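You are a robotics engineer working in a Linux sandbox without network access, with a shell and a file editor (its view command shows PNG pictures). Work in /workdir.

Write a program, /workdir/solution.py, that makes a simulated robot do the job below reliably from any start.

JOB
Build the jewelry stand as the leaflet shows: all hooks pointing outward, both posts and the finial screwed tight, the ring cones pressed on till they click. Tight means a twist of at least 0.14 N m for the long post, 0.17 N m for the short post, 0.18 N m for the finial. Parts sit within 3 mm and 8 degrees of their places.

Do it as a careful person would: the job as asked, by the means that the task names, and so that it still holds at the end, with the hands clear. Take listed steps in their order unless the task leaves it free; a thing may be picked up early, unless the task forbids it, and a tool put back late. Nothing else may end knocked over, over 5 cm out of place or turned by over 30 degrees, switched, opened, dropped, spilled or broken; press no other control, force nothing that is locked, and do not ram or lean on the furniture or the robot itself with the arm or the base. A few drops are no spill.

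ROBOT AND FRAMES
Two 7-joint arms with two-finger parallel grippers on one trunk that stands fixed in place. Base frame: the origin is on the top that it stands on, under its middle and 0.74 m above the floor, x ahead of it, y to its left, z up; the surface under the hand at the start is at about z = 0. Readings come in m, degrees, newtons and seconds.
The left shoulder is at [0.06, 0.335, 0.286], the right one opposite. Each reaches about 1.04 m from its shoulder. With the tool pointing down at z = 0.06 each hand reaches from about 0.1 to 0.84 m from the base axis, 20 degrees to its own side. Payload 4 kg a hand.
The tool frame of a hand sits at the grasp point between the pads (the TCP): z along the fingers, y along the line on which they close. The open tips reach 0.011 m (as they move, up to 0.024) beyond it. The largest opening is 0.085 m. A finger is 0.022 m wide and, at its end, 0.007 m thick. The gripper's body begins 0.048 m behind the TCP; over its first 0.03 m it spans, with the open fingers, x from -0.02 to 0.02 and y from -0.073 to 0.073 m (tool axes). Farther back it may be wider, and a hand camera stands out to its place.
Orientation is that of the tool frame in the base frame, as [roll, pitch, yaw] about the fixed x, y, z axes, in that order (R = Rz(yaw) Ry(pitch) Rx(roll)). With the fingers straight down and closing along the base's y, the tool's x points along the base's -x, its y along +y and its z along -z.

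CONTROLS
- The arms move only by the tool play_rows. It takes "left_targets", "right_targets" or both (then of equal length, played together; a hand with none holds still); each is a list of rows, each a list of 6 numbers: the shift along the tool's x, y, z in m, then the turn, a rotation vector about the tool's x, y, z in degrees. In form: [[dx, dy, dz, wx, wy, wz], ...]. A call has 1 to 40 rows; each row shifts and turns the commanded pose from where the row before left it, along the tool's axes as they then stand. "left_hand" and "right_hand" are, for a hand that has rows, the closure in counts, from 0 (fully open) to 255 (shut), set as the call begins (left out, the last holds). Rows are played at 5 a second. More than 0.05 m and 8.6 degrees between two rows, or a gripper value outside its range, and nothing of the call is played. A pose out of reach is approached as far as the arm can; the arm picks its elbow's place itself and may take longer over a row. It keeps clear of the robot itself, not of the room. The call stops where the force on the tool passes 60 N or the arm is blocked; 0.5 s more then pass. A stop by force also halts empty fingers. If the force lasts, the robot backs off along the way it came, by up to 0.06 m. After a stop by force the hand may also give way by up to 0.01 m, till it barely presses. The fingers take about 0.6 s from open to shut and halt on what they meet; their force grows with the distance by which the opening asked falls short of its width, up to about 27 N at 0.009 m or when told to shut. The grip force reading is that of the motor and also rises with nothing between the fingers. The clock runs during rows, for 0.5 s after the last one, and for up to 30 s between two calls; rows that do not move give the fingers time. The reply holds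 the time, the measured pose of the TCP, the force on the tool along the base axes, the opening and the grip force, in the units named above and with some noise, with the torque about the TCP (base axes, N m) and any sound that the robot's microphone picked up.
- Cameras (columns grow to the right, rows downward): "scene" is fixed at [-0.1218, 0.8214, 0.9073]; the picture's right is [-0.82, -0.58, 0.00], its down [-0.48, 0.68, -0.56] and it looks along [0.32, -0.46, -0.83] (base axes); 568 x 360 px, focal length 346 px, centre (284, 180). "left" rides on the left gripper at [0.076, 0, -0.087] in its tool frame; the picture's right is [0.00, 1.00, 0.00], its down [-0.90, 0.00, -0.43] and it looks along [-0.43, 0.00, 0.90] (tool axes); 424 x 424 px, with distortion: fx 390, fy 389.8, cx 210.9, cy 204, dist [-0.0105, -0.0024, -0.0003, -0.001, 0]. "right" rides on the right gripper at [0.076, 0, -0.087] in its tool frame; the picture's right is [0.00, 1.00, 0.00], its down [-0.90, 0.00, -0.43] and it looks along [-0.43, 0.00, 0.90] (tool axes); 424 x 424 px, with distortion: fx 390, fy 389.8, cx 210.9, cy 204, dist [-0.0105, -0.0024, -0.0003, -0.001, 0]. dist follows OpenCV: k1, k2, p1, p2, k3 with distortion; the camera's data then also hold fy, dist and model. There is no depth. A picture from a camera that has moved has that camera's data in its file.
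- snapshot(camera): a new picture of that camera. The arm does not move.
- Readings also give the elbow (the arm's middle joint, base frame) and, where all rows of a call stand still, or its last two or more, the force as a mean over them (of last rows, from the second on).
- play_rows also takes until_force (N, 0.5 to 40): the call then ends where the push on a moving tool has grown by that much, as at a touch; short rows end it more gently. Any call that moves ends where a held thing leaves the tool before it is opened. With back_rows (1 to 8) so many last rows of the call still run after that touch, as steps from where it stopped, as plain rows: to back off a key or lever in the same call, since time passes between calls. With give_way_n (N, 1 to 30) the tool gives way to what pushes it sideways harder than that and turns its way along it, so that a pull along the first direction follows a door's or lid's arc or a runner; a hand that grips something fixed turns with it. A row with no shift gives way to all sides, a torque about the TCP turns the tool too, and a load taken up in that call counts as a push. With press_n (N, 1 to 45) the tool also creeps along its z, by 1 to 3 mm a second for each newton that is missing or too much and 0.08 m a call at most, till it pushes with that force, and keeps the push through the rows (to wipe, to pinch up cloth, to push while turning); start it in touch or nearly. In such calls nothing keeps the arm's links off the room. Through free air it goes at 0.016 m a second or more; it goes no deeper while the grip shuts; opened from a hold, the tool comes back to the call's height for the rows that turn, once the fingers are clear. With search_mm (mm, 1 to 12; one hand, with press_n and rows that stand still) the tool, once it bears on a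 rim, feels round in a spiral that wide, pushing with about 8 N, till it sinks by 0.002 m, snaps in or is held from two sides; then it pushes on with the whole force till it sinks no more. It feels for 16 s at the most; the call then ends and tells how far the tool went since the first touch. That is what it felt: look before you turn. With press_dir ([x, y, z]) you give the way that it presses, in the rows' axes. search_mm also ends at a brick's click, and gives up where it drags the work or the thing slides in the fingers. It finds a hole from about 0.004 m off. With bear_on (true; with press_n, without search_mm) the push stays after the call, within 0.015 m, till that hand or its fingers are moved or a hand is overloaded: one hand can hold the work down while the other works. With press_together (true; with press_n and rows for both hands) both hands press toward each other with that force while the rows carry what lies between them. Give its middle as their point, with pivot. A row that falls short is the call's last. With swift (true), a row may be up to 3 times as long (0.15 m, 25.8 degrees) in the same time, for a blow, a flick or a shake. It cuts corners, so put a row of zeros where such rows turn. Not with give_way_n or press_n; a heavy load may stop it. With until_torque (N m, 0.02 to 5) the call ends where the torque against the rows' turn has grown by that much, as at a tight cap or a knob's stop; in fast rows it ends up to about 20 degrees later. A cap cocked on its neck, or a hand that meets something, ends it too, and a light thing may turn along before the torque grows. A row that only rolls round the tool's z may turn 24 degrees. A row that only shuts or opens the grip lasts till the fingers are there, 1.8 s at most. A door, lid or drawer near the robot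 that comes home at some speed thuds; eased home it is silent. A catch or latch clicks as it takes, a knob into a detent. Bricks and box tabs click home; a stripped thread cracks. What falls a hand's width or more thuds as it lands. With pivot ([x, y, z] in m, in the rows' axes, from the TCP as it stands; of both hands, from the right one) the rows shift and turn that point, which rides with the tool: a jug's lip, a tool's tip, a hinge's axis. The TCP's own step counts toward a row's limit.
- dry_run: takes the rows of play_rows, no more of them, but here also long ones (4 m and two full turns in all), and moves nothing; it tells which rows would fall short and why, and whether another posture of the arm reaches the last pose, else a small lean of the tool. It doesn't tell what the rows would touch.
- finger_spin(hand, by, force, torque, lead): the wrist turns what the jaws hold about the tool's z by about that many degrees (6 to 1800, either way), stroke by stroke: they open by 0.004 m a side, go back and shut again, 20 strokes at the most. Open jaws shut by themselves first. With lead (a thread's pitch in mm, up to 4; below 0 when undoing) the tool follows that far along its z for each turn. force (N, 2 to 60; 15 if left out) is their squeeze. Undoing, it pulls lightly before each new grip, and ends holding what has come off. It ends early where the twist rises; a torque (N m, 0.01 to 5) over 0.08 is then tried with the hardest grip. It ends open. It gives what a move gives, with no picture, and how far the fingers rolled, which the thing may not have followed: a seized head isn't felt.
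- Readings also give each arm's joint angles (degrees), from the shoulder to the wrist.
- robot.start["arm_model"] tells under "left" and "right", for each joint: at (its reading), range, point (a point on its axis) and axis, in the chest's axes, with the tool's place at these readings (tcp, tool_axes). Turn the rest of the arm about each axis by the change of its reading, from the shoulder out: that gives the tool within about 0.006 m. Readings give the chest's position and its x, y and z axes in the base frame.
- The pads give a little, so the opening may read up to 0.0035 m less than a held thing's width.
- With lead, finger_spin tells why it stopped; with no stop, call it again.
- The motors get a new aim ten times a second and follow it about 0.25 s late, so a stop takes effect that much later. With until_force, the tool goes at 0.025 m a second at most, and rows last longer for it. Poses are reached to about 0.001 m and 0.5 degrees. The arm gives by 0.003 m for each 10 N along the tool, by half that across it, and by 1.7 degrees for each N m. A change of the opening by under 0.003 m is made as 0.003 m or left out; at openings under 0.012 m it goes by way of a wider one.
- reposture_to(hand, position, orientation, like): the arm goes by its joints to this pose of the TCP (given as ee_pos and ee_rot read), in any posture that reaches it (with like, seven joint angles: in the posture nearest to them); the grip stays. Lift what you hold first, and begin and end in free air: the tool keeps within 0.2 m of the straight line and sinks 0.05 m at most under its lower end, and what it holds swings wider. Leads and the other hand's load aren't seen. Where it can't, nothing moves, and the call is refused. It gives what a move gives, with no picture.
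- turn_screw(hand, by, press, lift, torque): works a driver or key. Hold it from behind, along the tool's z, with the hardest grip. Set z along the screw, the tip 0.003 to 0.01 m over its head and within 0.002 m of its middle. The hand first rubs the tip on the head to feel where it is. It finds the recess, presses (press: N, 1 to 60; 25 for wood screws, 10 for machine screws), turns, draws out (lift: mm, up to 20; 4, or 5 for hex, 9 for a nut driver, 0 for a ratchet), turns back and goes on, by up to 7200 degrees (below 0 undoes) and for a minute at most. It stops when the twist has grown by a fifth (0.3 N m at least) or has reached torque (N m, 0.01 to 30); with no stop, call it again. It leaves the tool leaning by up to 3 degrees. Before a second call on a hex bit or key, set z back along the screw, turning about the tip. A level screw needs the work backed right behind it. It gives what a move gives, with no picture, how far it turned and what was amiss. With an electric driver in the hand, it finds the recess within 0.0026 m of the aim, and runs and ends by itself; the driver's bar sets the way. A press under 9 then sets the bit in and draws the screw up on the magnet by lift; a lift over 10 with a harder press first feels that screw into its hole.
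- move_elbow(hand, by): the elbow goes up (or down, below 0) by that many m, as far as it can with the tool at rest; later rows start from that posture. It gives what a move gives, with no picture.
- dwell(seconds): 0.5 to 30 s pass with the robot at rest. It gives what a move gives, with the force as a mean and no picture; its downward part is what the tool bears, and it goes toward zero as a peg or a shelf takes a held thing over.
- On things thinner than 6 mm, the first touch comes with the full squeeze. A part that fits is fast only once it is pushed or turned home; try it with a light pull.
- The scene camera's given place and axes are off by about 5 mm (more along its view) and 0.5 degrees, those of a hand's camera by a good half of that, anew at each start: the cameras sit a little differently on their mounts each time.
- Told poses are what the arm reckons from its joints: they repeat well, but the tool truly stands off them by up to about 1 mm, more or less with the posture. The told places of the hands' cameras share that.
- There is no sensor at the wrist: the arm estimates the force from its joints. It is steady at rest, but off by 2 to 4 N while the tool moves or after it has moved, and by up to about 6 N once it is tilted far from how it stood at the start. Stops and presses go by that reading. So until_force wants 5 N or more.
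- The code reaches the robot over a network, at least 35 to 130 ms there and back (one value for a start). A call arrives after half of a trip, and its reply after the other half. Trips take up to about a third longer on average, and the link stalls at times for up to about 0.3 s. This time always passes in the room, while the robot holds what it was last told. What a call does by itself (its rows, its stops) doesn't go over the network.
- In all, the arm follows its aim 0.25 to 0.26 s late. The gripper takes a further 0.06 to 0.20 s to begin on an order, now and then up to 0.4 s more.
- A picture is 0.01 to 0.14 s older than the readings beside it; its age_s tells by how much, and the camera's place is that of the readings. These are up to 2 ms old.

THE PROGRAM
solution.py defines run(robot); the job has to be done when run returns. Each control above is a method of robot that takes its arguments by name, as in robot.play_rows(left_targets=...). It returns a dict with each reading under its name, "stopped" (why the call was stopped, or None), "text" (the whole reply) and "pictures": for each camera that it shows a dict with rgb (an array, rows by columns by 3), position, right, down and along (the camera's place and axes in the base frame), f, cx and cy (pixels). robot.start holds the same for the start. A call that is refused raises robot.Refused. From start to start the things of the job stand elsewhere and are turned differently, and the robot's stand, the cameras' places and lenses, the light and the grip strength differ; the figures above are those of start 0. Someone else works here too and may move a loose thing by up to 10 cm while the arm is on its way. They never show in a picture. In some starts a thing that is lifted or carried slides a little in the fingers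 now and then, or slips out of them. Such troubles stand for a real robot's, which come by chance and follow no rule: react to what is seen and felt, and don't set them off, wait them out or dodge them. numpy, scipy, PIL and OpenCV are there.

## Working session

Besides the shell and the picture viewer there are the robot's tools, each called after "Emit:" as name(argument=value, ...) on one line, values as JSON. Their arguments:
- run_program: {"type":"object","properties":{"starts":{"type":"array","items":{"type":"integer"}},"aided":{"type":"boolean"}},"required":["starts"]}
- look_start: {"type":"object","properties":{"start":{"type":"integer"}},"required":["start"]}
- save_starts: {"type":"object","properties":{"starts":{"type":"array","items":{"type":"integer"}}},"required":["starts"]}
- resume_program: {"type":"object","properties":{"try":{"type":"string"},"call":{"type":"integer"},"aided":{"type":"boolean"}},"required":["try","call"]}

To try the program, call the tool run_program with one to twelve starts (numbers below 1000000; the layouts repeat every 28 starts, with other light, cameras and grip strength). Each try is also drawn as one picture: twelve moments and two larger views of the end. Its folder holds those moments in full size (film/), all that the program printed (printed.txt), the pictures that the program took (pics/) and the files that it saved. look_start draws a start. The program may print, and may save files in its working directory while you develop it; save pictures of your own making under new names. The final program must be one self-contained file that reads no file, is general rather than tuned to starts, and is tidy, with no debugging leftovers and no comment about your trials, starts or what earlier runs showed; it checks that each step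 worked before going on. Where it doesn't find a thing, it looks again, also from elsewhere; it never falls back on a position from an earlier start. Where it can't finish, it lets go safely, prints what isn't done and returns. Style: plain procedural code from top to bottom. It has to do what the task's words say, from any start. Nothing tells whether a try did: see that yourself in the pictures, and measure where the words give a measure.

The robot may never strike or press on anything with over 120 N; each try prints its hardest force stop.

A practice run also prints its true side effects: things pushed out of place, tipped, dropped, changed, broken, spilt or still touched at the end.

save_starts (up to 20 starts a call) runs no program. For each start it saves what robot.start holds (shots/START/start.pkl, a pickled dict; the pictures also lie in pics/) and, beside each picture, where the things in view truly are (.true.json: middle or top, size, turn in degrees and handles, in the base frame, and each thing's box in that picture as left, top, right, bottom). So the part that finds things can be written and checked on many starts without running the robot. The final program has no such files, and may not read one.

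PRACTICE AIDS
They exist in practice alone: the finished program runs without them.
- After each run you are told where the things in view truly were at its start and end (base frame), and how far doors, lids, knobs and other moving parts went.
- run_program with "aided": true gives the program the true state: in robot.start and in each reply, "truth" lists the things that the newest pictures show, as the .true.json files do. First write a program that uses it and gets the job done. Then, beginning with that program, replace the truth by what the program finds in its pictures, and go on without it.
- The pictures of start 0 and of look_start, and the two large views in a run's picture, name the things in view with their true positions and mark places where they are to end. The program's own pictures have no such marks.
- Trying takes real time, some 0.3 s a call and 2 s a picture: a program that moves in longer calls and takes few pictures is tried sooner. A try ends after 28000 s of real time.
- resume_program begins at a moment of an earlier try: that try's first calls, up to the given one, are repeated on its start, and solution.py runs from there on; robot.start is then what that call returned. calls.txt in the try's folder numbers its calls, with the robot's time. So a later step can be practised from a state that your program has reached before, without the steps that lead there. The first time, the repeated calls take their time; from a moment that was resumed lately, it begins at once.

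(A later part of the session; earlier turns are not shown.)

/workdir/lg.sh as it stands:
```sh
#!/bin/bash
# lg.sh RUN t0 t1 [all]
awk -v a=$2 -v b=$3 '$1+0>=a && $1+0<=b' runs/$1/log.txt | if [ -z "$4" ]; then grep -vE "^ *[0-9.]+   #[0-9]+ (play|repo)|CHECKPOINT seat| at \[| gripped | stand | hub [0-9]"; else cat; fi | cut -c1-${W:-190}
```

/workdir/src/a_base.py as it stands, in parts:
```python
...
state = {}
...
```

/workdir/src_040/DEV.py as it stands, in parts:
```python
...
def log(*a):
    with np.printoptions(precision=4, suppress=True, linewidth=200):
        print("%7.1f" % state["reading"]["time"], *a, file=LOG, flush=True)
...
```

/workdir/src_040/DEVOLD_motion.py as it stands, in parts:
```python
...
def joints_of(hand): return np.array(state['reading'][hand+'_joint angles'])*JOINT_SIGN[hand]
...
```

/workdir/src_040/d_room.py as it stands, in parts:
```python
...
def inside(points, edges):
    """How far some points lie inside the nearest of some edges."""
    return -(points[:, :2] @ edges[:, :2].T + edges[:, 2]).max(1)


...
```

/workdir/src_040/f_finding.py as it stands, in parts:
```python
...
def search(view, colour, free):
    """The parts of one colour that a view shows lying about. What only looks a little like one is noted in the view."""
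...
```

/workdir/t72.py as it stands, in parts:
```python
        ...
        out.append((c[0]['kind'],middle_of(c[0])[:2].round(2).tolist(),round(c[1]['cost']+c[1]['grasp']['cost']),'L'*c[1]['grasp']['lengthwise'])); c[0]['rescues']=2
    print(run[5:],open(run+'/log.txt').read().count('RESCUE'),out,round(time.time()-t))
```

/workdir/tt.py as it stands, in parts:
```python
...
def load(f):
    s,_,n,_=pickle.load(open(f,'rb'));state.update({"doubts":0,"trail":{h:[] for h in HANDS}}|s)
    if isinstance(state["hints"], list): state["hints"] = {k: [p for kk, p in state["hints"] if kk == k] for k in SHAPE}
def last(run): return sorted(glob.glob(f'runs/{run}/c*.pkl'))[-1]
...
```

```bash
cd /workdir && ./lg.sh 041_start1143 900 949 all | grep -vE "CHECKPOINT| sits | stand | hub " | cut -c1-190 | tail -22; echo; ./lg.sh 041_start1146 1695 1730 all | grep -vE "CHECKPOINT| sits | stand | hub " | cut -c1-190
```

```text
  912.5 at [-0.0001  0.      0.0001]
  912.5 at [-0.0001  0.      0.0001]
  914.3   #401 play_r l {'hand': 184} [0.2304, 0.0236, 0.1295] F [0.1, -2.5, -1.6] w 0.0239  
  916.1   #402 play_r l  [0.2305, 0.0235, 0.1867] F [1.8, -1.0, -3.0] w 0.0239  
  917.5   #403 play_r l {'hand': 0} [0.2305, 0.0236, 0.1863] F [1.4, -1.0, -3.4] w 0.0853  
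  917.5   #404 picture 72 left
  917.5 PLAN long hook [('l', [12], 0, 133, [0.26, -0.17]), ('l', [12], 0, 32, [0.44, 0.03]), ('l', [1], 0, 47, [0.44, 0.03]), ('l', [1], 0, 363, [0.44, -0.18]), ('r', [77], 0, 21, [0.44, -0
  923.5   #405 repost l  [0.0501, 0.1111, 0.4312] F [-0.1, -2.2, 1.1] w 0.0853 4.0 
  927.4   #406 repost l  [0.2526, -0.1691, 0.0853] F [-0.6, -0.3, 0.0] w 0.0853 0.0 
  927.4   #407 picture 73 left
  927.4 spot long hook 0.9205 1.0 [ 0.2626 -0.1663  0.0073]
  930.9   #408 play_r l {'hand': 183} [0.2532, -0.168, 0.0563] F [0.9, -0.9, 2.0] w 0.0239  
  933.1   #409 play_r l {'uforce': 10} [0.2534, -0.1683, 0.0265] F [0.6, -0.4, 2.3] w 0.0239  
  934.1   #410 play_r l {'hand': 255} [0.2534, -0.1684, 0.0263] F [0.7, -0.3, 2.5] w 0.0139  
  934.1 gripped 0.0139 0.014 [-0.     -0.0005 -0.0003]
  935.9   #411 play_r l  [0.253, -0.168, 0.0856] F [1.2, -2.2, 1.5] w 0.0139  
  942.4   #413 play_r l {'hand': 0} [0.0525, 0.1109, 0.4308] F [0.3, -1.1, -1.0] w 0.0853  ['heard: thud, thud']
  942.4   #413 DROP reposture_to ['left_ee_pos: [0.0525, 0.1109, 0.4308]', 'left_gripper_width: 0.0853', 'right_ee_pos: [0.3272, -0.5545, 0.5095]', 'right_gripper_width: 0.0239', 'heard: thu
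  942.4 TROUBLE the long hook slipped out of the fingers
  948.2   #414 repost l  [0.5138, -0.1296, 0.197] F [-0.7, 0.7, -0.5] w 0.0853 3.0 
  948.2   #415 picture 74 left
  948.2 TROUBLE there was no way to fit a long hook

 1695.0   #665 play_r r  [0.3773, 0.2945, 0.0841] F [-2.1, -2.8, -3.1] w 0.0398  
 1695.0 TROUBLE the short hook was not gripped well
 1695.0 PLAN short hook [('r', [27], 0, 57, [0.39, 0.3]), ('r', [27], 0, 8, [0.49, 0.34]), ('r', [35], 0, 9, [0.49, 0.34]), ('r', [35], 0, 52, [0.4, 0.21]), ('l', [72], 0, 26, [0.4, 0.21]), 
 1704.9   #666 repost r  [0.3814, 0.2967, 0.0999] F [-2.7, -2.2, -1.4] w 0.0398 3.0 
 1708.7   #667 repost r  [0.3839, 0.2991, 0.0866] F [-0.3, -3.0, -1.5] w 0.0398 1.0 
 1710.0   #668 play_r r {'hand': 0} [0.3846, 0.2988, 0.0863] F [-0.5, -3.3, -1.5] w 0.085  
 1710.0   #669 picture 120 right
 1710.0 spot short hook 0.9046 1.0 [0.4044 0.2994 0.007 ]
 1712.2   #670 play_r r {'hand': 136} [0.3956, 0.2974, 0.0564] F [-0.3, -1.5, -1.7] w 0.0398  
 1714.4   #671 play_r r {'uforce': 10} [0.3949, 0.298, 0.0278] F [-1.5, -0.8, -2.5] w 0.0398  
 1715.4   #672 play_r r {'hand': 255} [0.3958, 0.298, 0.0287] F [-0.9, -0.4, -1.5] w 0.03  
 1715.4 gripped 0.03 0.0298 [ 0.0015 -0.0002 -0.0013]
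 1717.2   #673 play_r r  [0.3947, 0.2972, 0.0889] F [0.2, -2.6, -2.4] w 0.03  
 1717.2 GROWN 0.02 2
 1724.1   #675 play_r r {'hand': 0} [0.4622, 0.4127, 0.1993] F [-0.5, -3.1, -2.3] w 0.085  
 1724.1   #675 DROP reposture_to ['left_ee_pos: [0.4097, 0.3299, 0.5093]', 'left_gripper_width: 0.0846', 'right_ee_pos: [0.4622, 0.4127, 0.1993]', 'right_gripper_width: 0.085']
 1724.1 TROUBLE the short hook slipped out of the fingers
 1727.5   #676 repost r  [0.6098, -0.1686, 0.3705] F [0.5, -4.0, -2.7] w 0.085 1.0 
```

```bash
cd /workdir && cat > t74.py <<'E'
exec(open('tt.py').read())
import re
num=lambda s:np.array([float(x) for x in re.findall(r'-?\d+\.?\d*(?:e-?\d+)?',s)])
rows=[];L=[]
for run in sorted(glob.glob('runs/03[0129]_*')+glob.glob('runs/04*_*')):
    try: load(last(run[5:]))
    except Exception: continue
    if 'edges' not in state: continue
    lines=open(run+'/log.txt').read().split('\n'); prev=None; held=False; since=0
    for i,l in enumerate(lines):
        m=re.search(r'#\d+ (repost|play_r) (\w) .*?(\[[-\d., e]+\]) F .*? w ([\d.]+)',l)
        if ' gripped ' in l: held=True; since=0; t0=float(l.split()[0])
        if m:
            p=num(m.group(3)); w=float(m.group(4))
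            if i+1<len(lines) and 'DROP' in lines[i+1] and 'slipped out' in lines[i+2]:
                kind=re.search(r'the (.*) slipped',lines[i+2]).group(1)
                nxt=next((x for x in lines[i:] if 'spot '+kind in x),None)
                land=num(nxt[nxt.index('['):]) if nxt else np.zeros(3)
                d=p[:2]-prev[:2]; f=np.clip((land[:2]-prev[:2])@d/max(d@d,1e-9),0,1); off=np.linalg.norm(land[:2]-prev[:2]-f*d)
                rows.append(f"{run[5:8]}/{run[14:]} {kind[:7]} n{since} z{prev[2]:.2f}>{p[2]:.2f} len{np.linalg.norm(d):.2f} f{f:.1f} off{off:.2f}")
                held=False
            elif 'hand' in l and m.group(1)=='play_r': held=False
            if held and m.group(1)=='repost': L.append((inside(p[None],state['edges'])[0],p[2],since))
            prev=p; since+=1
print(' | '.join(r for r in rows if 'ho' in r or 't h' in r))
L=np.array(L); lee=L[:,0]-.5*L[:,1]; print(len(L),len(rows),np.histogram(lee,[-1,-.1,0,.05,.1,.15,1])[0],np.histogram(L[:,1],[0,.15,.2,.25,.3,.4,1])[0])
for r in ('041_start1143','041_start1146'):
    load(last(r)); print(state['table'].min(0),state['table'].max(0))
for c in ('0274','0290'):
    load(f'runs/041_start1144/c{c}.pkl'); print(joints_of('right'),state['reading']['right_ee_rot'])
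E
python t74.py
```

```text
030/23 short h n0 z0.03>0.07 len0.00 f1.0 off0.13 | 030/23 short h n0 z0.03>0.07 len0.00 f1.0 off0.19 | 030/26 long ho n1 z0.09>0.10 len0.05 f0.3 off0.09 | 030/26 long ho n1 z0.08>0.10 len0.03 f0.0 off0.25 | 030/26 short h n0 z0.03>0.09 len0.00 f0.0 off0.48 | 030/26 short h n0 z0.03>0.08 len0.00 f1.0 off0.01 | 030/26 short h n1 z0.09>0.09 len0.06 f1.0 off0.01 | 030/26 short h n5 z0.10>0.07 len0.00 f0.0 off0.04 | 030/26 short h n1 z0.08>0.15 len0.00 f1.0 off0.09 | 030/27 short h n1 z0.09>0.11 len0.08 f0.7 off0.00 | 030/27 short h n1 z0.09>0.16 len0.09 f0.3 off0.19 | 030/27 short h n1 z0.09>0.09 len0.07 f0.9 off0.02 | 030/48 long ho n0 z0.02>0.08 len0.00 f1.0 off0.01 | 030/48 long ho n2 z0.30>0.25 len0.18 f1.0 off0.21 | 030/48 long ho n0 z0.02>0.08 len0.00 f1.0 off0.03 | 030/53 short p n2 z0.11>0.09 len0.12 f0.8 off0.01 | 030/53 short p n0 z0.03>0.08 len0.00 f1.0 off0.06 | 030/53 short p n0 z0.03>0.08 len0.00 f0.0 off0.05 | 030/53 short p n1 z0.10>0.16 len0.22 f0.9 off0.01 | 031/57 long ho n0 z0.03>0.09 len0.00 f0.0 off0.12 | 031/57 short p n1 z0.09>0.11 len0.06 f1.0 off0.03 | 031/60 short h n1 z0.09>0.11 len0.03 f0.0 off0.27 | 031/63 short p n0 z0.03>0.08 len0.00 f1.0 off0.07 | 031/76 long ho n5 z0.15>0.17 len0.06 f0.0 off0.13 | 032/64 long ho n1 z0.09>0.09 len0.00 f1.0 off0.33 | 032/64 long ho n0 z0.03>0.10 len0.00 f0.0 off0.07 | 032/72 long ho n1 z0.09>0.09 len0.05 f1.0 off0.19 | 032/73 long ho n0 z0.03>0.08 len0.00 f0.0 off0.01 | 032/73 short h n0 z0.03>0.08 len0.00 f0.0 off0.30 | 032/73 short h n1 z0.09>0.09 len0.02 f0.8 off0.03 | 032/74 long ho n0 z0.03>0.09 len0.00 f0.0 off0.03 | 032/74 long ho n2 z0.35>0.35 len0.22 f0.0 off0.56 | 032/74 long ho n0 z0.03>0.09 len0.00 f0.0 off0.08 | 032/74 long ho n0 z0.03>0.07 len0.00 f1.0 off0.00 | 032/74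 long ho n1 z0.09>0.09 len0.06 f1.0 off0.06 | 039/1009 long ho n0 z0.04>0.10 len0.00 f0.0 off0.05 | 039/1019 long ho n1 z0.09>0.09 len0.11 f1.0 off0.09 | 039/1019 short h n0 z0.03>0.09 len0.00 f0.0 off0.01 | 039/1019 short h n1 z0.09>0.09 len0.00 f0.0 off0.04 | 039/1039 long ho n1 z0.10>0.15 len0.14 f0.0 off0.18 | 039/1039 short p n0 z0.04>0.10 len0.00 f1.0 off0.03 | 039/1039 short h n0 z0.03>0.07 len0.00 f0.0 off0.02 | 039/1071 long ho n0 z0.03>0.09 len0.00 f0.0 off0.02 | 040/1122 short h n1 z0.08>0.11 len0.07 f0.3 off0.03 | 040/1125 long ho n2 z0.09>0.04 len0.00 f1.0 off0.01 | 040/1133 long ho n0 z0.03>0.07 len0.00 f1.0 off0.03 | 040/1133 long ho n0 z0.03>0.09 len0.00 f0.0 off0.04 | 040/1133 short h n0 z0.03>0.09 len0.00 f0.0 off0.09 | 040/1136 long ho n1 z0.09>0.10 len0.12 f0.4 off0.02 | 040/1136 long ho n1 z0.08>0.09 len0.08 f1.0 off0.16 | 040/1136 short h n1 z0.09>0.09 len0.01 f1.0 off0.13 | 040/1136 short h n3 z0.30>0.30 len0.49 f0.0 off0.25 | 040/1136 short h n2 z0.30>0.20 len0.08 f0.0 off0.06 | 040/1136 short h n1 z0.09>0.07 len0.07 f0.8 off0.01 | 041/1141 long ho n0 z0.02>0.08 len0.00 f0.0 off0.02 | 041/1141 short p n2 z0.11>0.08 len0.04 f1.0 off0.03 | 041/1141 short h n0 z0.03>0.08 len0.00 f1.0 off0.03 | 041/1142 short p n0 z0.03>0.09 len0.00 f0.0 off0.03 | 041/1143 long ho n1 z0.09>0.43 len0.34 f0.0 off0.14 | 041/1146 long ho n2 z0.16>0.12 len0.20 f1.0 off0.13 | 041/1146 short h n1 z0.09>0.20 len0.13 f0.0 off0.24
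5520 81 [  30   87   73  122  270 4938] [2784 1447  479  608  138   64]
[-0.0713 -0.702 ] [0.783  0.7988]
[-0.0725 -0.9971] [0.781  0.4991]
[ -6.7   5.2   1.9 136.7  -0.2  38.1   4.9] [-180.0, 0.1, -9.6]
[  44.6   75.5 -131.7  139.5   48.9  103.8   69.4] [179.8, 1.1, -174.7]
```

```bash
cd /workdir && cat > t75.py <<'E'
exec(open('tt.py').read())
import re
for run in sorted(glob.glob('runs/03[129]_*')+glob.glob('runs/04*_*')):
    lines=open(run+'/log.txt').read().split('\n')
    for i,l in enumerate(lines):
        if 'TWIST' in l:
            a=next(j for j in range(i,0,-1) if 'CHECKPOINT seat' in lines[j]); b=next(x for x in lines[i:] if 'CHECKPOINT' in x)
            sp=[(int(float(m.group(1))),int(m.group(2))) for x in lines[a:i] if (m:=re.search(r"rolled: ([-\d.]+)', 'strokes: (\d+)",x))]
            load(f'{run}/c{int(lines[a].split()[-1]):04d}.pkl'); h=state['held']['hand']; k=state['held']['kind']; j0=joints_of(h)
            load(f'{run}/c{int(b.split()[-1]):04d}.pkl'); j1=joints_of(h)
            if np.abs(j1-j0)[:3].max()>20 or len(sp)>2 or (abs(j0[1])<10 and k=='long post'): print(run[5:8],run[14:],k,h[0],sp[:4],j0.round().astype(int),j1.round().astype(int))
E
python t75.py
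```

```text
031 56 long post r [(900, 6), (502, 5), (17, 2)] [68 51  1 57 -1 72 -1] [ 75  50 -16  59  14  72 116]
031 56 short post l [(890, 6), (541, 6), (2, 2)] [-13  -1  -6 127   0  55  -8] [-10  -1  -9 126   0  55   4]
031 56 finial l [(860, 6), (900, 6), (398, 5), (17, 2)] [-23  -6   4 120   0  66  10] [ -8  -6 -10 120  -1  65 -25]
031 57 long post r [(900, 6), (502, 5), (17, 2)] [68 50  1 57 -1 72 -2] [ 74  51 -15  58  13  73 114]
031 57 short post l [(890, 6), (524, 6), (2, 2)] [ -6  -2 -12 127   0  55  -8] [  57   27 -100  125   30   64   79]
031 57 finial r [(870, 6), (900, 6), (373, 5), (2, 2)] [68 48  1 41 -1 91 18] [67 48  6 41 -5 91 36]
031 58 long post r [(970, 6), (449, 5), (17, 2)] [ 38  12   1 128   0  40 -11] [ 74  14 -43 130  16  41  95]
031 58 short post l [(910, 6), (501, 5), (2, 2)] [-64  34  -2  76   1  70   4] [-40  42 -48  76  31  75 118]
031 58 finial r [(890, 6), (890, 6), (373, 5), (2, 2)] [ 34   1   5 114   0  65 -11] [ 20   0  18 114   0  65   2]
031 59 long post l [(940, 6), (476, 5), (17, 2)] [-41  23  -1 110   0  46  -4] [ -8  32 -48 109  30  52  89]
031 59 short post r [(930, 6), (503, 5), (2, 2)] [52 30  1 84 -1 66 -9] [ 69  30 -25  85  13  68 119]
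031 59 finial l [(950, 6), (900, 6), (296, 4), (11, 2)] [-41  14   0  98   0  68  -4] [  6  30 -72  96  30  76 126]
031 60 long post r [(900, 6), (502, 5), (11, 2)] [68 51  2 57 -2 73 -1] [ 75  51 -16  57  12  74 114]
031 60 short post r [(900, 6), (530, 6), (2, 2)] [69 48 -2 49  1 83 -2] [64 48 11 50 -9 82 13]
031 61 long post l [(940, 6), (476, 5), (2, 2)] [-51  19  -2 117   1  44   0] [-12  30 -55 115  31  51  90]
031 61 short post l [(950, 6), (475, 5), (2, 2)] [-51  13  -2 110   0  57   0] [ -5  24 -64 110  26  61 103]
031 61 finial r [(910, 6), (730, 5), (492, 5), (17, 2)] [58 19  2 91 -1 70 14] [ 88  22 -41  91  15  73 143]
031 62 long post l [(940, 6), (476, 5), (2, 2)] [-50  20  -1 116   0  44  -1] [-12  30 -54 114  31  51  90]
031 62 short post r [(920, 6), (501, 5), (2, 2)] [58 23  1 95  0 62  9] [ 82  25 -34  96  16  63 128]
031 62 finial l [(950, 6), (900, 6), (296, 4), (11, 2)] [-48  10  -4 103   1  67  -2] [  1  22 -70 102  23  70 112]
031 63 long post l [(960, 6), (451, 5), (1, 2)] [-49  12  -2 127   0  40  -2] [ -4  24 -63 126  30  47  90]
031 63 short post r [(920, 6), (501, 5), (2, 2)] [66 26  2 90 -1 64 -2] [ 79  26 -18  91   9  64 120]
031 63 finial r [(890, 6), (900, 6), (373, 5), (11, 2)] [66 24  2 84  0 73 18] [62 24  9 84 -4 72 51]
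031 75 long post r [(920, 6), (476, 5), (17, 2)] [66 31  2 96 -1 53 -2] [ 81  32 -20  97  12  54 109]
031 75 short post l [(970, 6), (450, 5), (1, 2)] [-47   5  -6 120   0  55  -3] [ 13  25 -84 119  28  62  86]
031 75 finial l [(880, 6), (810, 6), (451, 5), (2, 2)] [-62   0  10 114   0  65  -2] [ 20  27 -98 113  29  72  94]
031 76 long post r [(950, 6), (450, 5), (17, 2)] [ 36  13   1 126   0  41   6] [ 79  16 -52 128  20  43 113]
031 76 short post l [(910, 6), (501, 5), (2, 2)] [-62  35  -2  75   1  70   4] [-40  42 -47  75  31  75 117]
031 76 finial r [(890, 6), (900, 6), (361, 5), (1, 2)] [ 38   2  -2 113   0  65 -15] [ 19   2  18 112   0  65  -2]
032 64 long post r [(970, 6), (450, 5), (17, 2)] [ 18   7   1 135   0  38   9] [ 88  23 -89 137  32  47  87]
032 64 short post r [(870, 6), (553, 6), (11, 2)] [ 18  -2   1 127   0  55  10] [ 11  -2   7 127   0  55  23]
032 64 finial r [(900, 6), (900, 6), (322, 4), (1, 2)] [ 19  -6   0 120   0  66 -31] [  7  -6  11 120   1  66  99]
032 66 long post l [(930, 6), (476, 5), (17, 2)] [-60  21  -2 113   1  46   8] [-21  35 -59 111  36  55 103]
032 66 short post l [(940, 6), (502, 5), (11, 2)] [-59  15  -3 107   1  58   7] [-15  29 -67 106  31  65 117]
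032 66 finial l [(940, 6), (900, 6), (322, 4), (2, 2)] [-60  12  -2 101   0  67   8] [-12  28 -74 100  29  74 122]
032 67 long post r [(940, 6), (476, 5), (17, 2)] [ 47  21   1 114  -1  46  -2] [ 67  21 -27 116  15  46 103]
032 67 short post l [(940, 6), (475, 5), (2, 2)] [-56  25  -2  92   1  63  -8] [-25  34 -51  91  28  68 103]
032 67 finial l [(940, 6), (720, 5), (476, 5), (17, 2)] [-56  22  -1  86   0  71  -7] [-22  32 -57  85  27  77 117]
032 68 long post l [(990, 6), (424, 5), (17, 2)] [  4   5   1 137   0  38  -6] [ 70  31 -87 135  41  51  75]
032 68 short post l [(880, 6), (553, 6), (2, 2)] [ 10  -4  -4 128   0  55  -4] [  4  -5   1 129   0  54  -1]
032 68 finial l [(920, 6), (900, 6), (322, 4), (1, 2)] [  5  -8   0 121   0  66 -45] [ -2  -8   6 122   1  65  90]
032 69 long post r [(900, 6), (491, 5), (27, 2)] [60 58  2 41 -2 81 -3] [ 64  57 -12  43  12  80 106]
032 69 short post l [(950, 6), (486, 5), (11, 2)] [-13  10   1 114   0  56   3] [ 44  30 -80 113  33  65 104]
032 69 finial l [(970, 6), (900, 6), (317, 4), (17, 2)] [-10   6  -3 108   0  66 -19] [ 49  28 -88 107  30  74 113]
032 70 long post r [(950, 6), (451, 5), (17, 2)] [ 35  14   2 125  -1  41   7] [ 75  16 -48 127  18  43 105]
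032 70 short post l [(910, 6), (501, 5), (2, 2)] [-62  35  -1  75   0  70   6] [-39  42 -46  74  30  76 112]
032 70 finial r [(890, 6), (900, 6), (361, 5), (2, 2)] [ 31   3   6 112   0  66 -13] [ 20   4  18 110  -2  67   1]
032 71 long post r [(900, 6), (501, 5), (17, 2)] [68 52  1 55 -1 74 -1] [ 75  52 -17  56  14  74 120]
032 71 short post l [(880, 6), (551, 6), (2, 2)] [-21  -2   4 128   0  55  -7] [ -9   0  -8 126   0  56   9]
032 72 long post l [(940, 6), (476, 5), (17, 2)] [-59  28   0 101   0  51  -9] [-29  37 -47 100  32  57  88]
032 72 short post l [(940, 6), (476, 5), (2, 2)] [-57  23  -3  95   1  62  -9] [-26  32 -51  94  27  67  97]
032 72 finial r [(950, 6), (720, 5), (476, 5), (11, 2)] [ 49  10   2 103   0  67   1] [102  17 -68 104  17  71 126]
032 73 long post l [(990, 6), (425, 5), (2, 2)] [  3   5   3 137  -1  38  -3] [ 70  30 -88 135  40  52  66]
032 73 short post l [(880, 6), (540, 6), (2, 2)] [ 11  -4  -5 129  -1  55  -4] [  3  -5   2 130   0  53  -3]
032 73 finial l [(920, 6), (900, 6), (322, 4), (11, 2)] [  6  -8   0 121   0  67 -44] [  1  -7   3 122   1  66  84]
032 74 long post r [(960, 6), (460, 5), (1, 2)] [ 18  10   1 131   0  40   7] [ 82  23 -82 133  32  48  86]
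032 74 short post r [(880, 6), (543, 6), (1, 2)] [ 21   1  -2 124   0  55   6] [ 12   2   7 124   0  55  17]
032 74 finial r [(910, 6), (900, 6), (312, 4), (2, 2)] [ 21  -3  -3 118   0  65 -34] [ 13  -2   7 117  -1  66 101]
032 77 long post r [(930, 6), (476, 5), (2, 2)] [ 56  14   4 125  -1  41   7] [ 81  14 -27 126  10  42 116]
032 77 short post r [(880, 6), (553, 6), (1, 2)] [ 56   6   4 118  -1  55   7] [ 40   7  22 118  -4  55  22]
032 77 finial r [(870, 6), (900, 6), (372, 5), (1, 2)] [ 54   3   5 112   0  65   7] [ 34   5  27 111  -2  66   8]
039 1004 long post r [(980, 6), (425, 5), (17, 2)] [ -9   5   4 137  -1  38   6] [ 68  26 -99 139  36  51  76]
039 1004 short post r [(870, 6), (553, 6), (1, 2)] [-12  -3   7 128   0  55   4] [ -4  -4  -2 128   0  56  16]
039 1004 finial r [(930, 6), (900, 6), (322, 4), (21, 2)] [ -7  -8   1 122   0  66 -56] [ -8  -8   2 122   1  66 112]
039 1009 long post r [(900, 6), (502, 5), (18, 2)] [68 50  1 58 -1 72 -1] [ 74  50 -15  58  13  73 115]
039 1009 short post l [(890, 6), (548, 6), (11, 2)] [ -7  -2 -12 127   0  55  -8] [ -8  -3 -10 128  -1  53  11]
039 1009 finial r [(870, 6), (900, 6), (373, 5), (2, 2)] [68 47  2 42 -1 91 19] [65 47  8 42 -5 90 32]
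039 1012 long post r [(900, 6), (502, 5), (17, 2)] [68 51  1 57 -1 72 -1] [ 75  50 -16  58  13  72 116]
039 1012 short post r [(900, 6), (530, 6), (2, 2)] [69 48 -1 49  1 82 -2] [64 47 12 53 -9 79 12]
039 1012 finial l [(860, 6), (900, 6), (399, 5), (11, 2)] [-18  -6   0 120   0  66  11] [ -8  -6  -9 120  -2  65 -16]
039 1016 long post r [(970, 6), (437, 9), (17, 2)] [ 15   7   5 135  -1  38  11] [  79   61 -118  136   50   86  105]
039 1016 short post r [(870, 6), (553, 6), (1, 2)] [ 32  -2 -13 127  -1  55  10] [ 11  -2   7 127   1  55  16]
039 1016 finial r [(900, 6), (900, 6), (360, 5), (1, 2)] [ 21  -6  -2 120   0  66 -30] [  9  -6  10 120   0  66 -14]
039 1018 long post r [(940, 6), (477, 5), (2, 2)] [ 60  21   2 113  -1  45  -8] [ 78  22 -22 114  11  46 103]
039 1018 short post l [(940, 6), (476, 5), (2, 2)] [-60  15  -2 107   0  58   9] [-15  29 -66 105  29  65 108]
039 1019 long post l [(940, 6), (477, 5), (2, 2)] [-56  30   0  98   0  52  -6] [-28  38 -46  97  31  58  88]
039 1019 short post l [(940, 6), (476, 5), (2, 2)] [-56  25  -1  91   1  64  -8] [-26  34 -48  90  25  69  98]
039 1019 finial r [(890, 6), (900, 6), (363, 5), (2, 2)] [ 45  11   3 102   0  67  -2] [ 32  12  21 102  -6  66  10]
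039 1039 long post l [(940, 6), (475, 5), (17, 2)] [-41  23   0 110   0  47  -5] [ -7  32 -50 108  30  54  94]
039 1039 short post l [(950, 6), (475, 5), (2, 2)] [-41  17   0 104   0  59  -5] [ -2  28 -57 102  26  65 104]
039 1039 finial l [(950, 6), (900, 6), (297, 4), (17, 2)] [-41  15  -1  97   0  68  -5] [  5  28 -70  96  28  74 126]
039 1057 long post r [(930, 6), (476, 5), (17, 2)] [ 57  14   2 125   0  41   6] [ 86  14 -32 126  12  42 125]
039 1057 short post r [(880, 6), (541, 5), (2, 2)] [ 56   7   3 118   0  56   7] [ 92   7 -36 119   4  56 131]
039 1057 finial r [(870, 6), (900, 6), (372, 5), (2, 2)] [ 51   3   9 111  -1  66   7] [ 33   3  27 112  -2  65  11]
039 1065 long post r [(900, 6), (502, 5), (17, 2)] [68 50  1 58 -1 72 -1] [ 75  50 -16  58  13  72 115]
039 1065 short post l [(870, 6), (552, 6), (2, 2)] [-13  -2  -6 127   0  54  10] [ -8  -2 -11 127  -1  55  21]
039 1065 finial l [(860, 6), (900, 6), (399, 5), (17, 2)] [-23  -6   4 120   0  66  11] [ -9  -6  -7 120  -2  66 -17]
039 1071 long post l [(960, 6), (450, 5), (17, 2)] [-49  12  -3 127   1  41  -2] [ -3  24 -64 126  32  47  92]
039 1071 short post r [(920, 6), (492, 5), (17, 2)] [66 26  2 90 -1 64 -2] [ 81  27 -20  90  10  65 130]
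039 1071 finial r [(890, 6), (730, 5), (541, 6), (2, 2)] [66 23  1 84  0 72 17] [66 23  1 84  0 73 33]
039 1073 long post l [(910, 6), (502, 5), (17, 2)] [-63  38  -1  82   0  60   6] [-40  47 -46  81  35  67 111]
039 1073 short post r [(980, 6), (450, 5), (2, 2)] [ 38   5   0 120   0  55 -12] [110  19 -90 121  21  61  91]
039 1073 finial r [(890, 6), (890, 6), (372, 5), (1, 2)] [ 38   1   0 114   0  66 -12] [ 19   2  19 113  -1  66  -4]
039 65 long post l [(910, 6), (501, 5), (2, 2)] [-63  38  -1  82   1  60   5] [-41  46 -44  80  32  68 101]
039 65 short post r [(880, 6), (553, 6), (1, 2)] [ 37   4   0 120   0  55   7] [ 25   4  13 121  -1  54  19]
039 65 finial r [(890, 6), (900, 6), (362, 5), (2, 2)] [ 28   1  10 114   0  65 -12] [ 20   1  18 114  -1  65   5]
040 1120 long post r [(900, 6), (502, 5), (18, 2)] [67 51  2 56 -2 73 -1] [ 75  50 -16  58  14  72 117]
040 1120 short post l [(890, 6), (541, 6), (11, 2)] [-16  -2  -3 127   0  55  -8] [ -9  -2  -9 127  -1  55   9]
040 1120 finial l [(860, 6), (900, 6), (399, 5), (11, 2)] [-21  -6   2 120   0  66  11] [ -9  -6  -9 120  -1  66 -20]
040 1122 long post l [(910, 6), (502, 5), (17, 2)] [-64  38  -2  82   1  60   4] [-41  45 -44  82  34  65 101]
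040 1122 short post l [(910, 6), (501, 5), (2, 2)] [-64  34  -1  76   1  70   4] [-40  41 -47  76  31  74 113]
040 1122 finial r [(890, 6), (890, 6), (373, 5), (2, 2)] [ 34   0   5 114   0  65 -11] [ 20   0  20 114  -1  64   1]
040 1125 long post l [(940, 6), (476, 5), (27, 2)] [-51  19  -2 117   0  44   0] [-14  29 -54 115  31  51  86]
040 1125 short post l [(950, 6), (476, 5), (1, 2)] [-51  13  -2 110   1  57   0] [ -5  25 -64 108  25  63 101]
040 1125 finial r [(910, 6), (720, 5), (502, 5), (2, 2)] [59 19  1 91  0 70 13] [ 85  21 -35  92  12  72 143]
040 1126 long post r [(920, 6), (475, 5), (11, 2)] [ 59  28   0 101   0  51   9] [ 78  30 -28 101  16  54 116]
040 1126 short post r [(920, 6), (512, 5), (2, 2)] [57 23  2 94 -1 62 10] [ 89  27 -46  96  22  65 119]
040 1126 finial l [(950, 6), (900, 6), (295, 4), (12, 2)] [-48  10  -3 103   1  67  -1] [  3  26 -76 102  26  72 120]
040 1130 long post l [(930, 6), (476, 5), (17, 2)] [-60  21  -2 114   1  45   8] [-21  33 -58 112  36  54 100]
040 1130 short post l [(940, 6), (476, 5), (2, 2)] [-58  15  -4 107   1  58   8] [-15  30 -67 105  30  66 114]
040 1130 finial l [(960, 6), (900, 6), (296, 4), (12, 2)] [-63  12   2 101   0  67 -11] [-12  26 -71  99  26  73 106]
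040 1132 long post l [(990, 6), (425, 5), (17, 2)] [  3   5   3 137  -1  38  -4] [ 70  30 -87 136  41  50  66]
040 1132 short post l [(880, 6), (553, 6), (2, 2)] [  0  -4   5 129   0  55  -5] [  3  -4   2 129   0  54   5]
040 1132 finial l [(920, 6), (900, 6), (322, 4), (2, 2)] [  6  -8   0 122   0  66 -44] [ -1  -8   5 122   1  66  92]
040 1133 long post r [(890, 6), (502, 5), (17, 2)] [60 58  2 41 -2 81 -3] [ 65  57 -14  43  13  80 111]
040 1133 short post r [(890, 6), (541, 6), (2, 2)] [60 57  2 31 -1 92 -4] [60 60  7 25 -6 97  7]
040 1133 finial l [(900, 6), (790, 5), (451, 5), (2, 2)] [-11   6  -2 108   0  66 -18] [ 44  17 -70 106  16  69 104]
040 1134 long post r [(950, 6), (451, 5), (17, 2)] [ 36  14   1 126   0  41   6] [ 76  16 -49 127  19  43 106]
040 1134 short post l [(910, 6), (502, 5), (2, 2)] [-62  35  -2  74   1  71   6] [-40  43 -46  73  31  76 117]
040 1134 finial r [(890, 6), (900, 6), (360, 5), (1, 2)] [ 32   2   4 112   0  65 -15] [ 18   4  19 111  -1  66 -12]
040 1135 long post r [(900, 6), (501, 5), (17, 2)] [68 51  1 55 -1 73 -1] [ 76  52 -17  55  14  75 120]
040 1135 short post l [(880, 6), (553, 6), (1, 2)] [-20  -2   3 127   0  55  -7] [ -8  -3  -7 128  -1  54  11]
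040 1135 finial l [(860, 6), (900, 6), (399, 5), (11, 2)] [-19  -7   2 121   0  66  13] [ -7  -6  -8 120  -2  66 -17]
040 1136 long post l [(920, 6), (502, 5), (17, 2)] [-58  28  -1 101   1  51  10] [-26  39 -52 100  36  59 107]
040 1136 short post l [(920, 6), (501, 5), (17, 2)] [-56  24  -3  94   2  62  10] [-22  35 -58  94  32  69 122]
040 1136 finial r [(950, 6), (720, 5), (483, 5), (21, 2)] [ 49  10   2 103   0  67   1] [107  21 -76 104  21  72 142]
040 1137 long post l [(990, 6), (425, 5), (17, 2)] [  1   5   4 137   0  38  -4] [ 70  30 -88 136  41  51  66]
040 1137 short post l [(880, 6), (553, 6), (2, 2)] [ 10  -4  -5 129   0  55  -4] [  5  -4   1 129   0  54  10]
040 1137 finial l [(840, 6), (900, 6), (399, 5), (2, 2)] [  4  -8   1 122   0  66  35] [  4  -8   1 122   0  65 -10]
040 1138 long post r [(970, 6), (430, 5), (17, 2)] [ 18  10   1 131   0  40   7] [ 79  18 -76 134  27  44  93]
040 1138 short post r [(880, 6), (543, 6), (2, 2)] [ 20   1  -3 124   0  54   6] [ 12   1   6 125   0  54  16]
040 1138 finial r [(910, 6), (900, 6), (322, 4), (2, 2)] [ 22  -3  -4 117   0  66 -34] [ 13  -3   5 117   1  65 104]
041 1123 long post r [(910, 6), (501, 5), (2, 2)] [52 34  1 90 -1 55 11] [ 69  35 -26  91  18  58 117]
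041 1123 short post l [(950, 6), (476, 5), (2, 2)] [-42  17   0 104   0  59  -5] [ -3  27 -54 102  25  64 101]
041 1123 finial l [(950, 6), (900, 6), (322, 4), (11, 2)] [-42  14   1  98   0  68  -5] [  6  30 -71  96  29  75 127]
041 1127 long post l [(960, 6), (451, 5), (17, 2)] [-49  12  -2 128   0  40  -2] [ -2  25 -65 126  32  47  96]
041 1127 short post r [(920, 6), (502, 5), (2, 2)] [66 26  2 90 -1 64 -2] [ 81  26 -20  91  10  64 126]
041 1127 finial r [(890, 6), (900, 6), (373, 5), (1, 2)] [67 24  0 84  0 73 17] [61 24 10 84 -5 73 39]
041 1131 long post l [(940, 6), (476, 5), (17, 2)] [-56  30  -2  98   1  52  -8] [-29  38 -45  97  32  58  88]
041 1131 short post r [(950, 6), (475, 5), (2, 2)] [ 45  14   3 108  -1  58  -2] [ 87  18 -52 109  18  60 109]
041 1131 finial r [(890, 6), (720, 5), (535, 5), (17, 2)] [ 46  11   2 102   0  67  -2] [ 96  18 -64 102  17  71 122]
041 1139 long post l [(960, 6), (451, 5), (1, 2)] [-49  12  -2 127   0  41  -1] [ -1  26 -65 125  30  48  88]
041 1139 short post l [(970, 6), (451, 5), (1, 2)] [-50   5  -2 120   0  55  -2] [ 12  26 -85 118  29  64  94]
041 1139 finial l [(880, 6), (810, 6), (450, 5), (17, 2)] [-48   1  -3 114   0  66  -2] [ 17  31 -99 112  31  76 106]
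041 1140 long post r [(950, 6), (451, 5), (2, 2)] [ 35  14   2 126   0  41   7] [ 75  16 -48 128  19  42 104]
041 1140 short post r [(960, 6), (475, 5), (2, 2)] [ 37   6   0 119   0  55   6] [106  22 -89 120  24  63 105]
041 1140 finial r [(890, 6), (900, 6), (321, 4), (17, 2)] [ 34   2   3 112   0  66 -14] [ 31   2   5 113   1  65 113]
041 1141 long post r [(930, 6), (476, 5), (18, 2)] [ 56  14   4 125  -1  41   7] [ 86  15 -31 125  10  43 122]
041 1141 short post l [(940, 6), (501, 5), (1, 2)] [-67  21  -2  98   1  61  -3] [-31  33 -57  97  29  68 106]
041 1141 finial r [(870, 6), (900, 6), (372, 5), (2, 2)] [ 55   3   4 112   0  66   6] [ 33   3  28 112  -2  65  10]
041 1142 long post r [(920, 6), (475, 5), (17, 2)] [ 59  28   0 101   0  51   8] [ 76  29 -26 102  17  52 118]
041 1142 short post r [(920, 6), (501, 5), (2, 2)] [58 23  0 95  0 62  8] [ 82  26 -34  95  15  64 123]
041 1142 finial r [(930, 6), (720, 5), (501, 5), (47, 2)] [58 20  1 89  0 71  9] [ 95  27 -56  90  24  76 146]
041 1143 long post r [(930, 6), (477, 5), (17, 2)] [ 62  27   1 102  -1  50  -6] [ 79  28 -22 102  11  52 107]
041 1144 long post r [(639, 8), (291, 8), (0, 0), (0, 0)] [ -7   5   2 137   0  38   5] [  45   76 -132  140   49  104   69]
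041 1144 long post r [(685, 6), (17, 2)] [ -5   5   0 137   0  38   5] [  69   29 -100  138   36   54   61]
041 1144 short post r [(880, 6), (552, 6), (2, 2)] [ -9  -3   4 128   0  55  -3] [ -4  -3  -1 128   0  56   9]
041 1145 long post l [(940, 6), (450, 5), (18, 2)] [-60  28   0 101   0  51  -9] [-33  36 -44 100  30  56  78]
041 1145 short post l [(940, 6), (476, 5), (1, 2)] [-60  23  -1  96   1  62 -10] [-28  31 -49  95  25  66  91]
041 1145 finial r [(880, 6), (900, 6), (363, 5), (2, 2)] [ 50   9   2 105   0  66   3] [ 35   9  20 105  -5  66  23]
041 1146 long post l [(900, 6), (502, 5), (17, 2)] [-71  48  -1  62   1  70   2] [-56  53 -38  62  31  74 108]
041 1146 short post l [(900, 6), (502, 5), (1, 2)] [-71  45  -1  55   1  80   1] [-57  50 -38  54  28  83 114]
041 1147 long post l [(940, 6), (476, 5), (17, 2)] [-59  28   1 101   0  51  -8] [-28  36 -46 100  30  56  84]
041 1147 short post r [(950, 6), (476, 5), (2, 2)] [ 49  14   2 109   0  57   1] [ 95  18 -58 111  18  60 111]
041 1147 finial l [(930, 6), (890, 6), (323, 4), (2, 2)] [-58  20  -1  89   0  71  11] [-20  33 -62  88  29  77 132]
```

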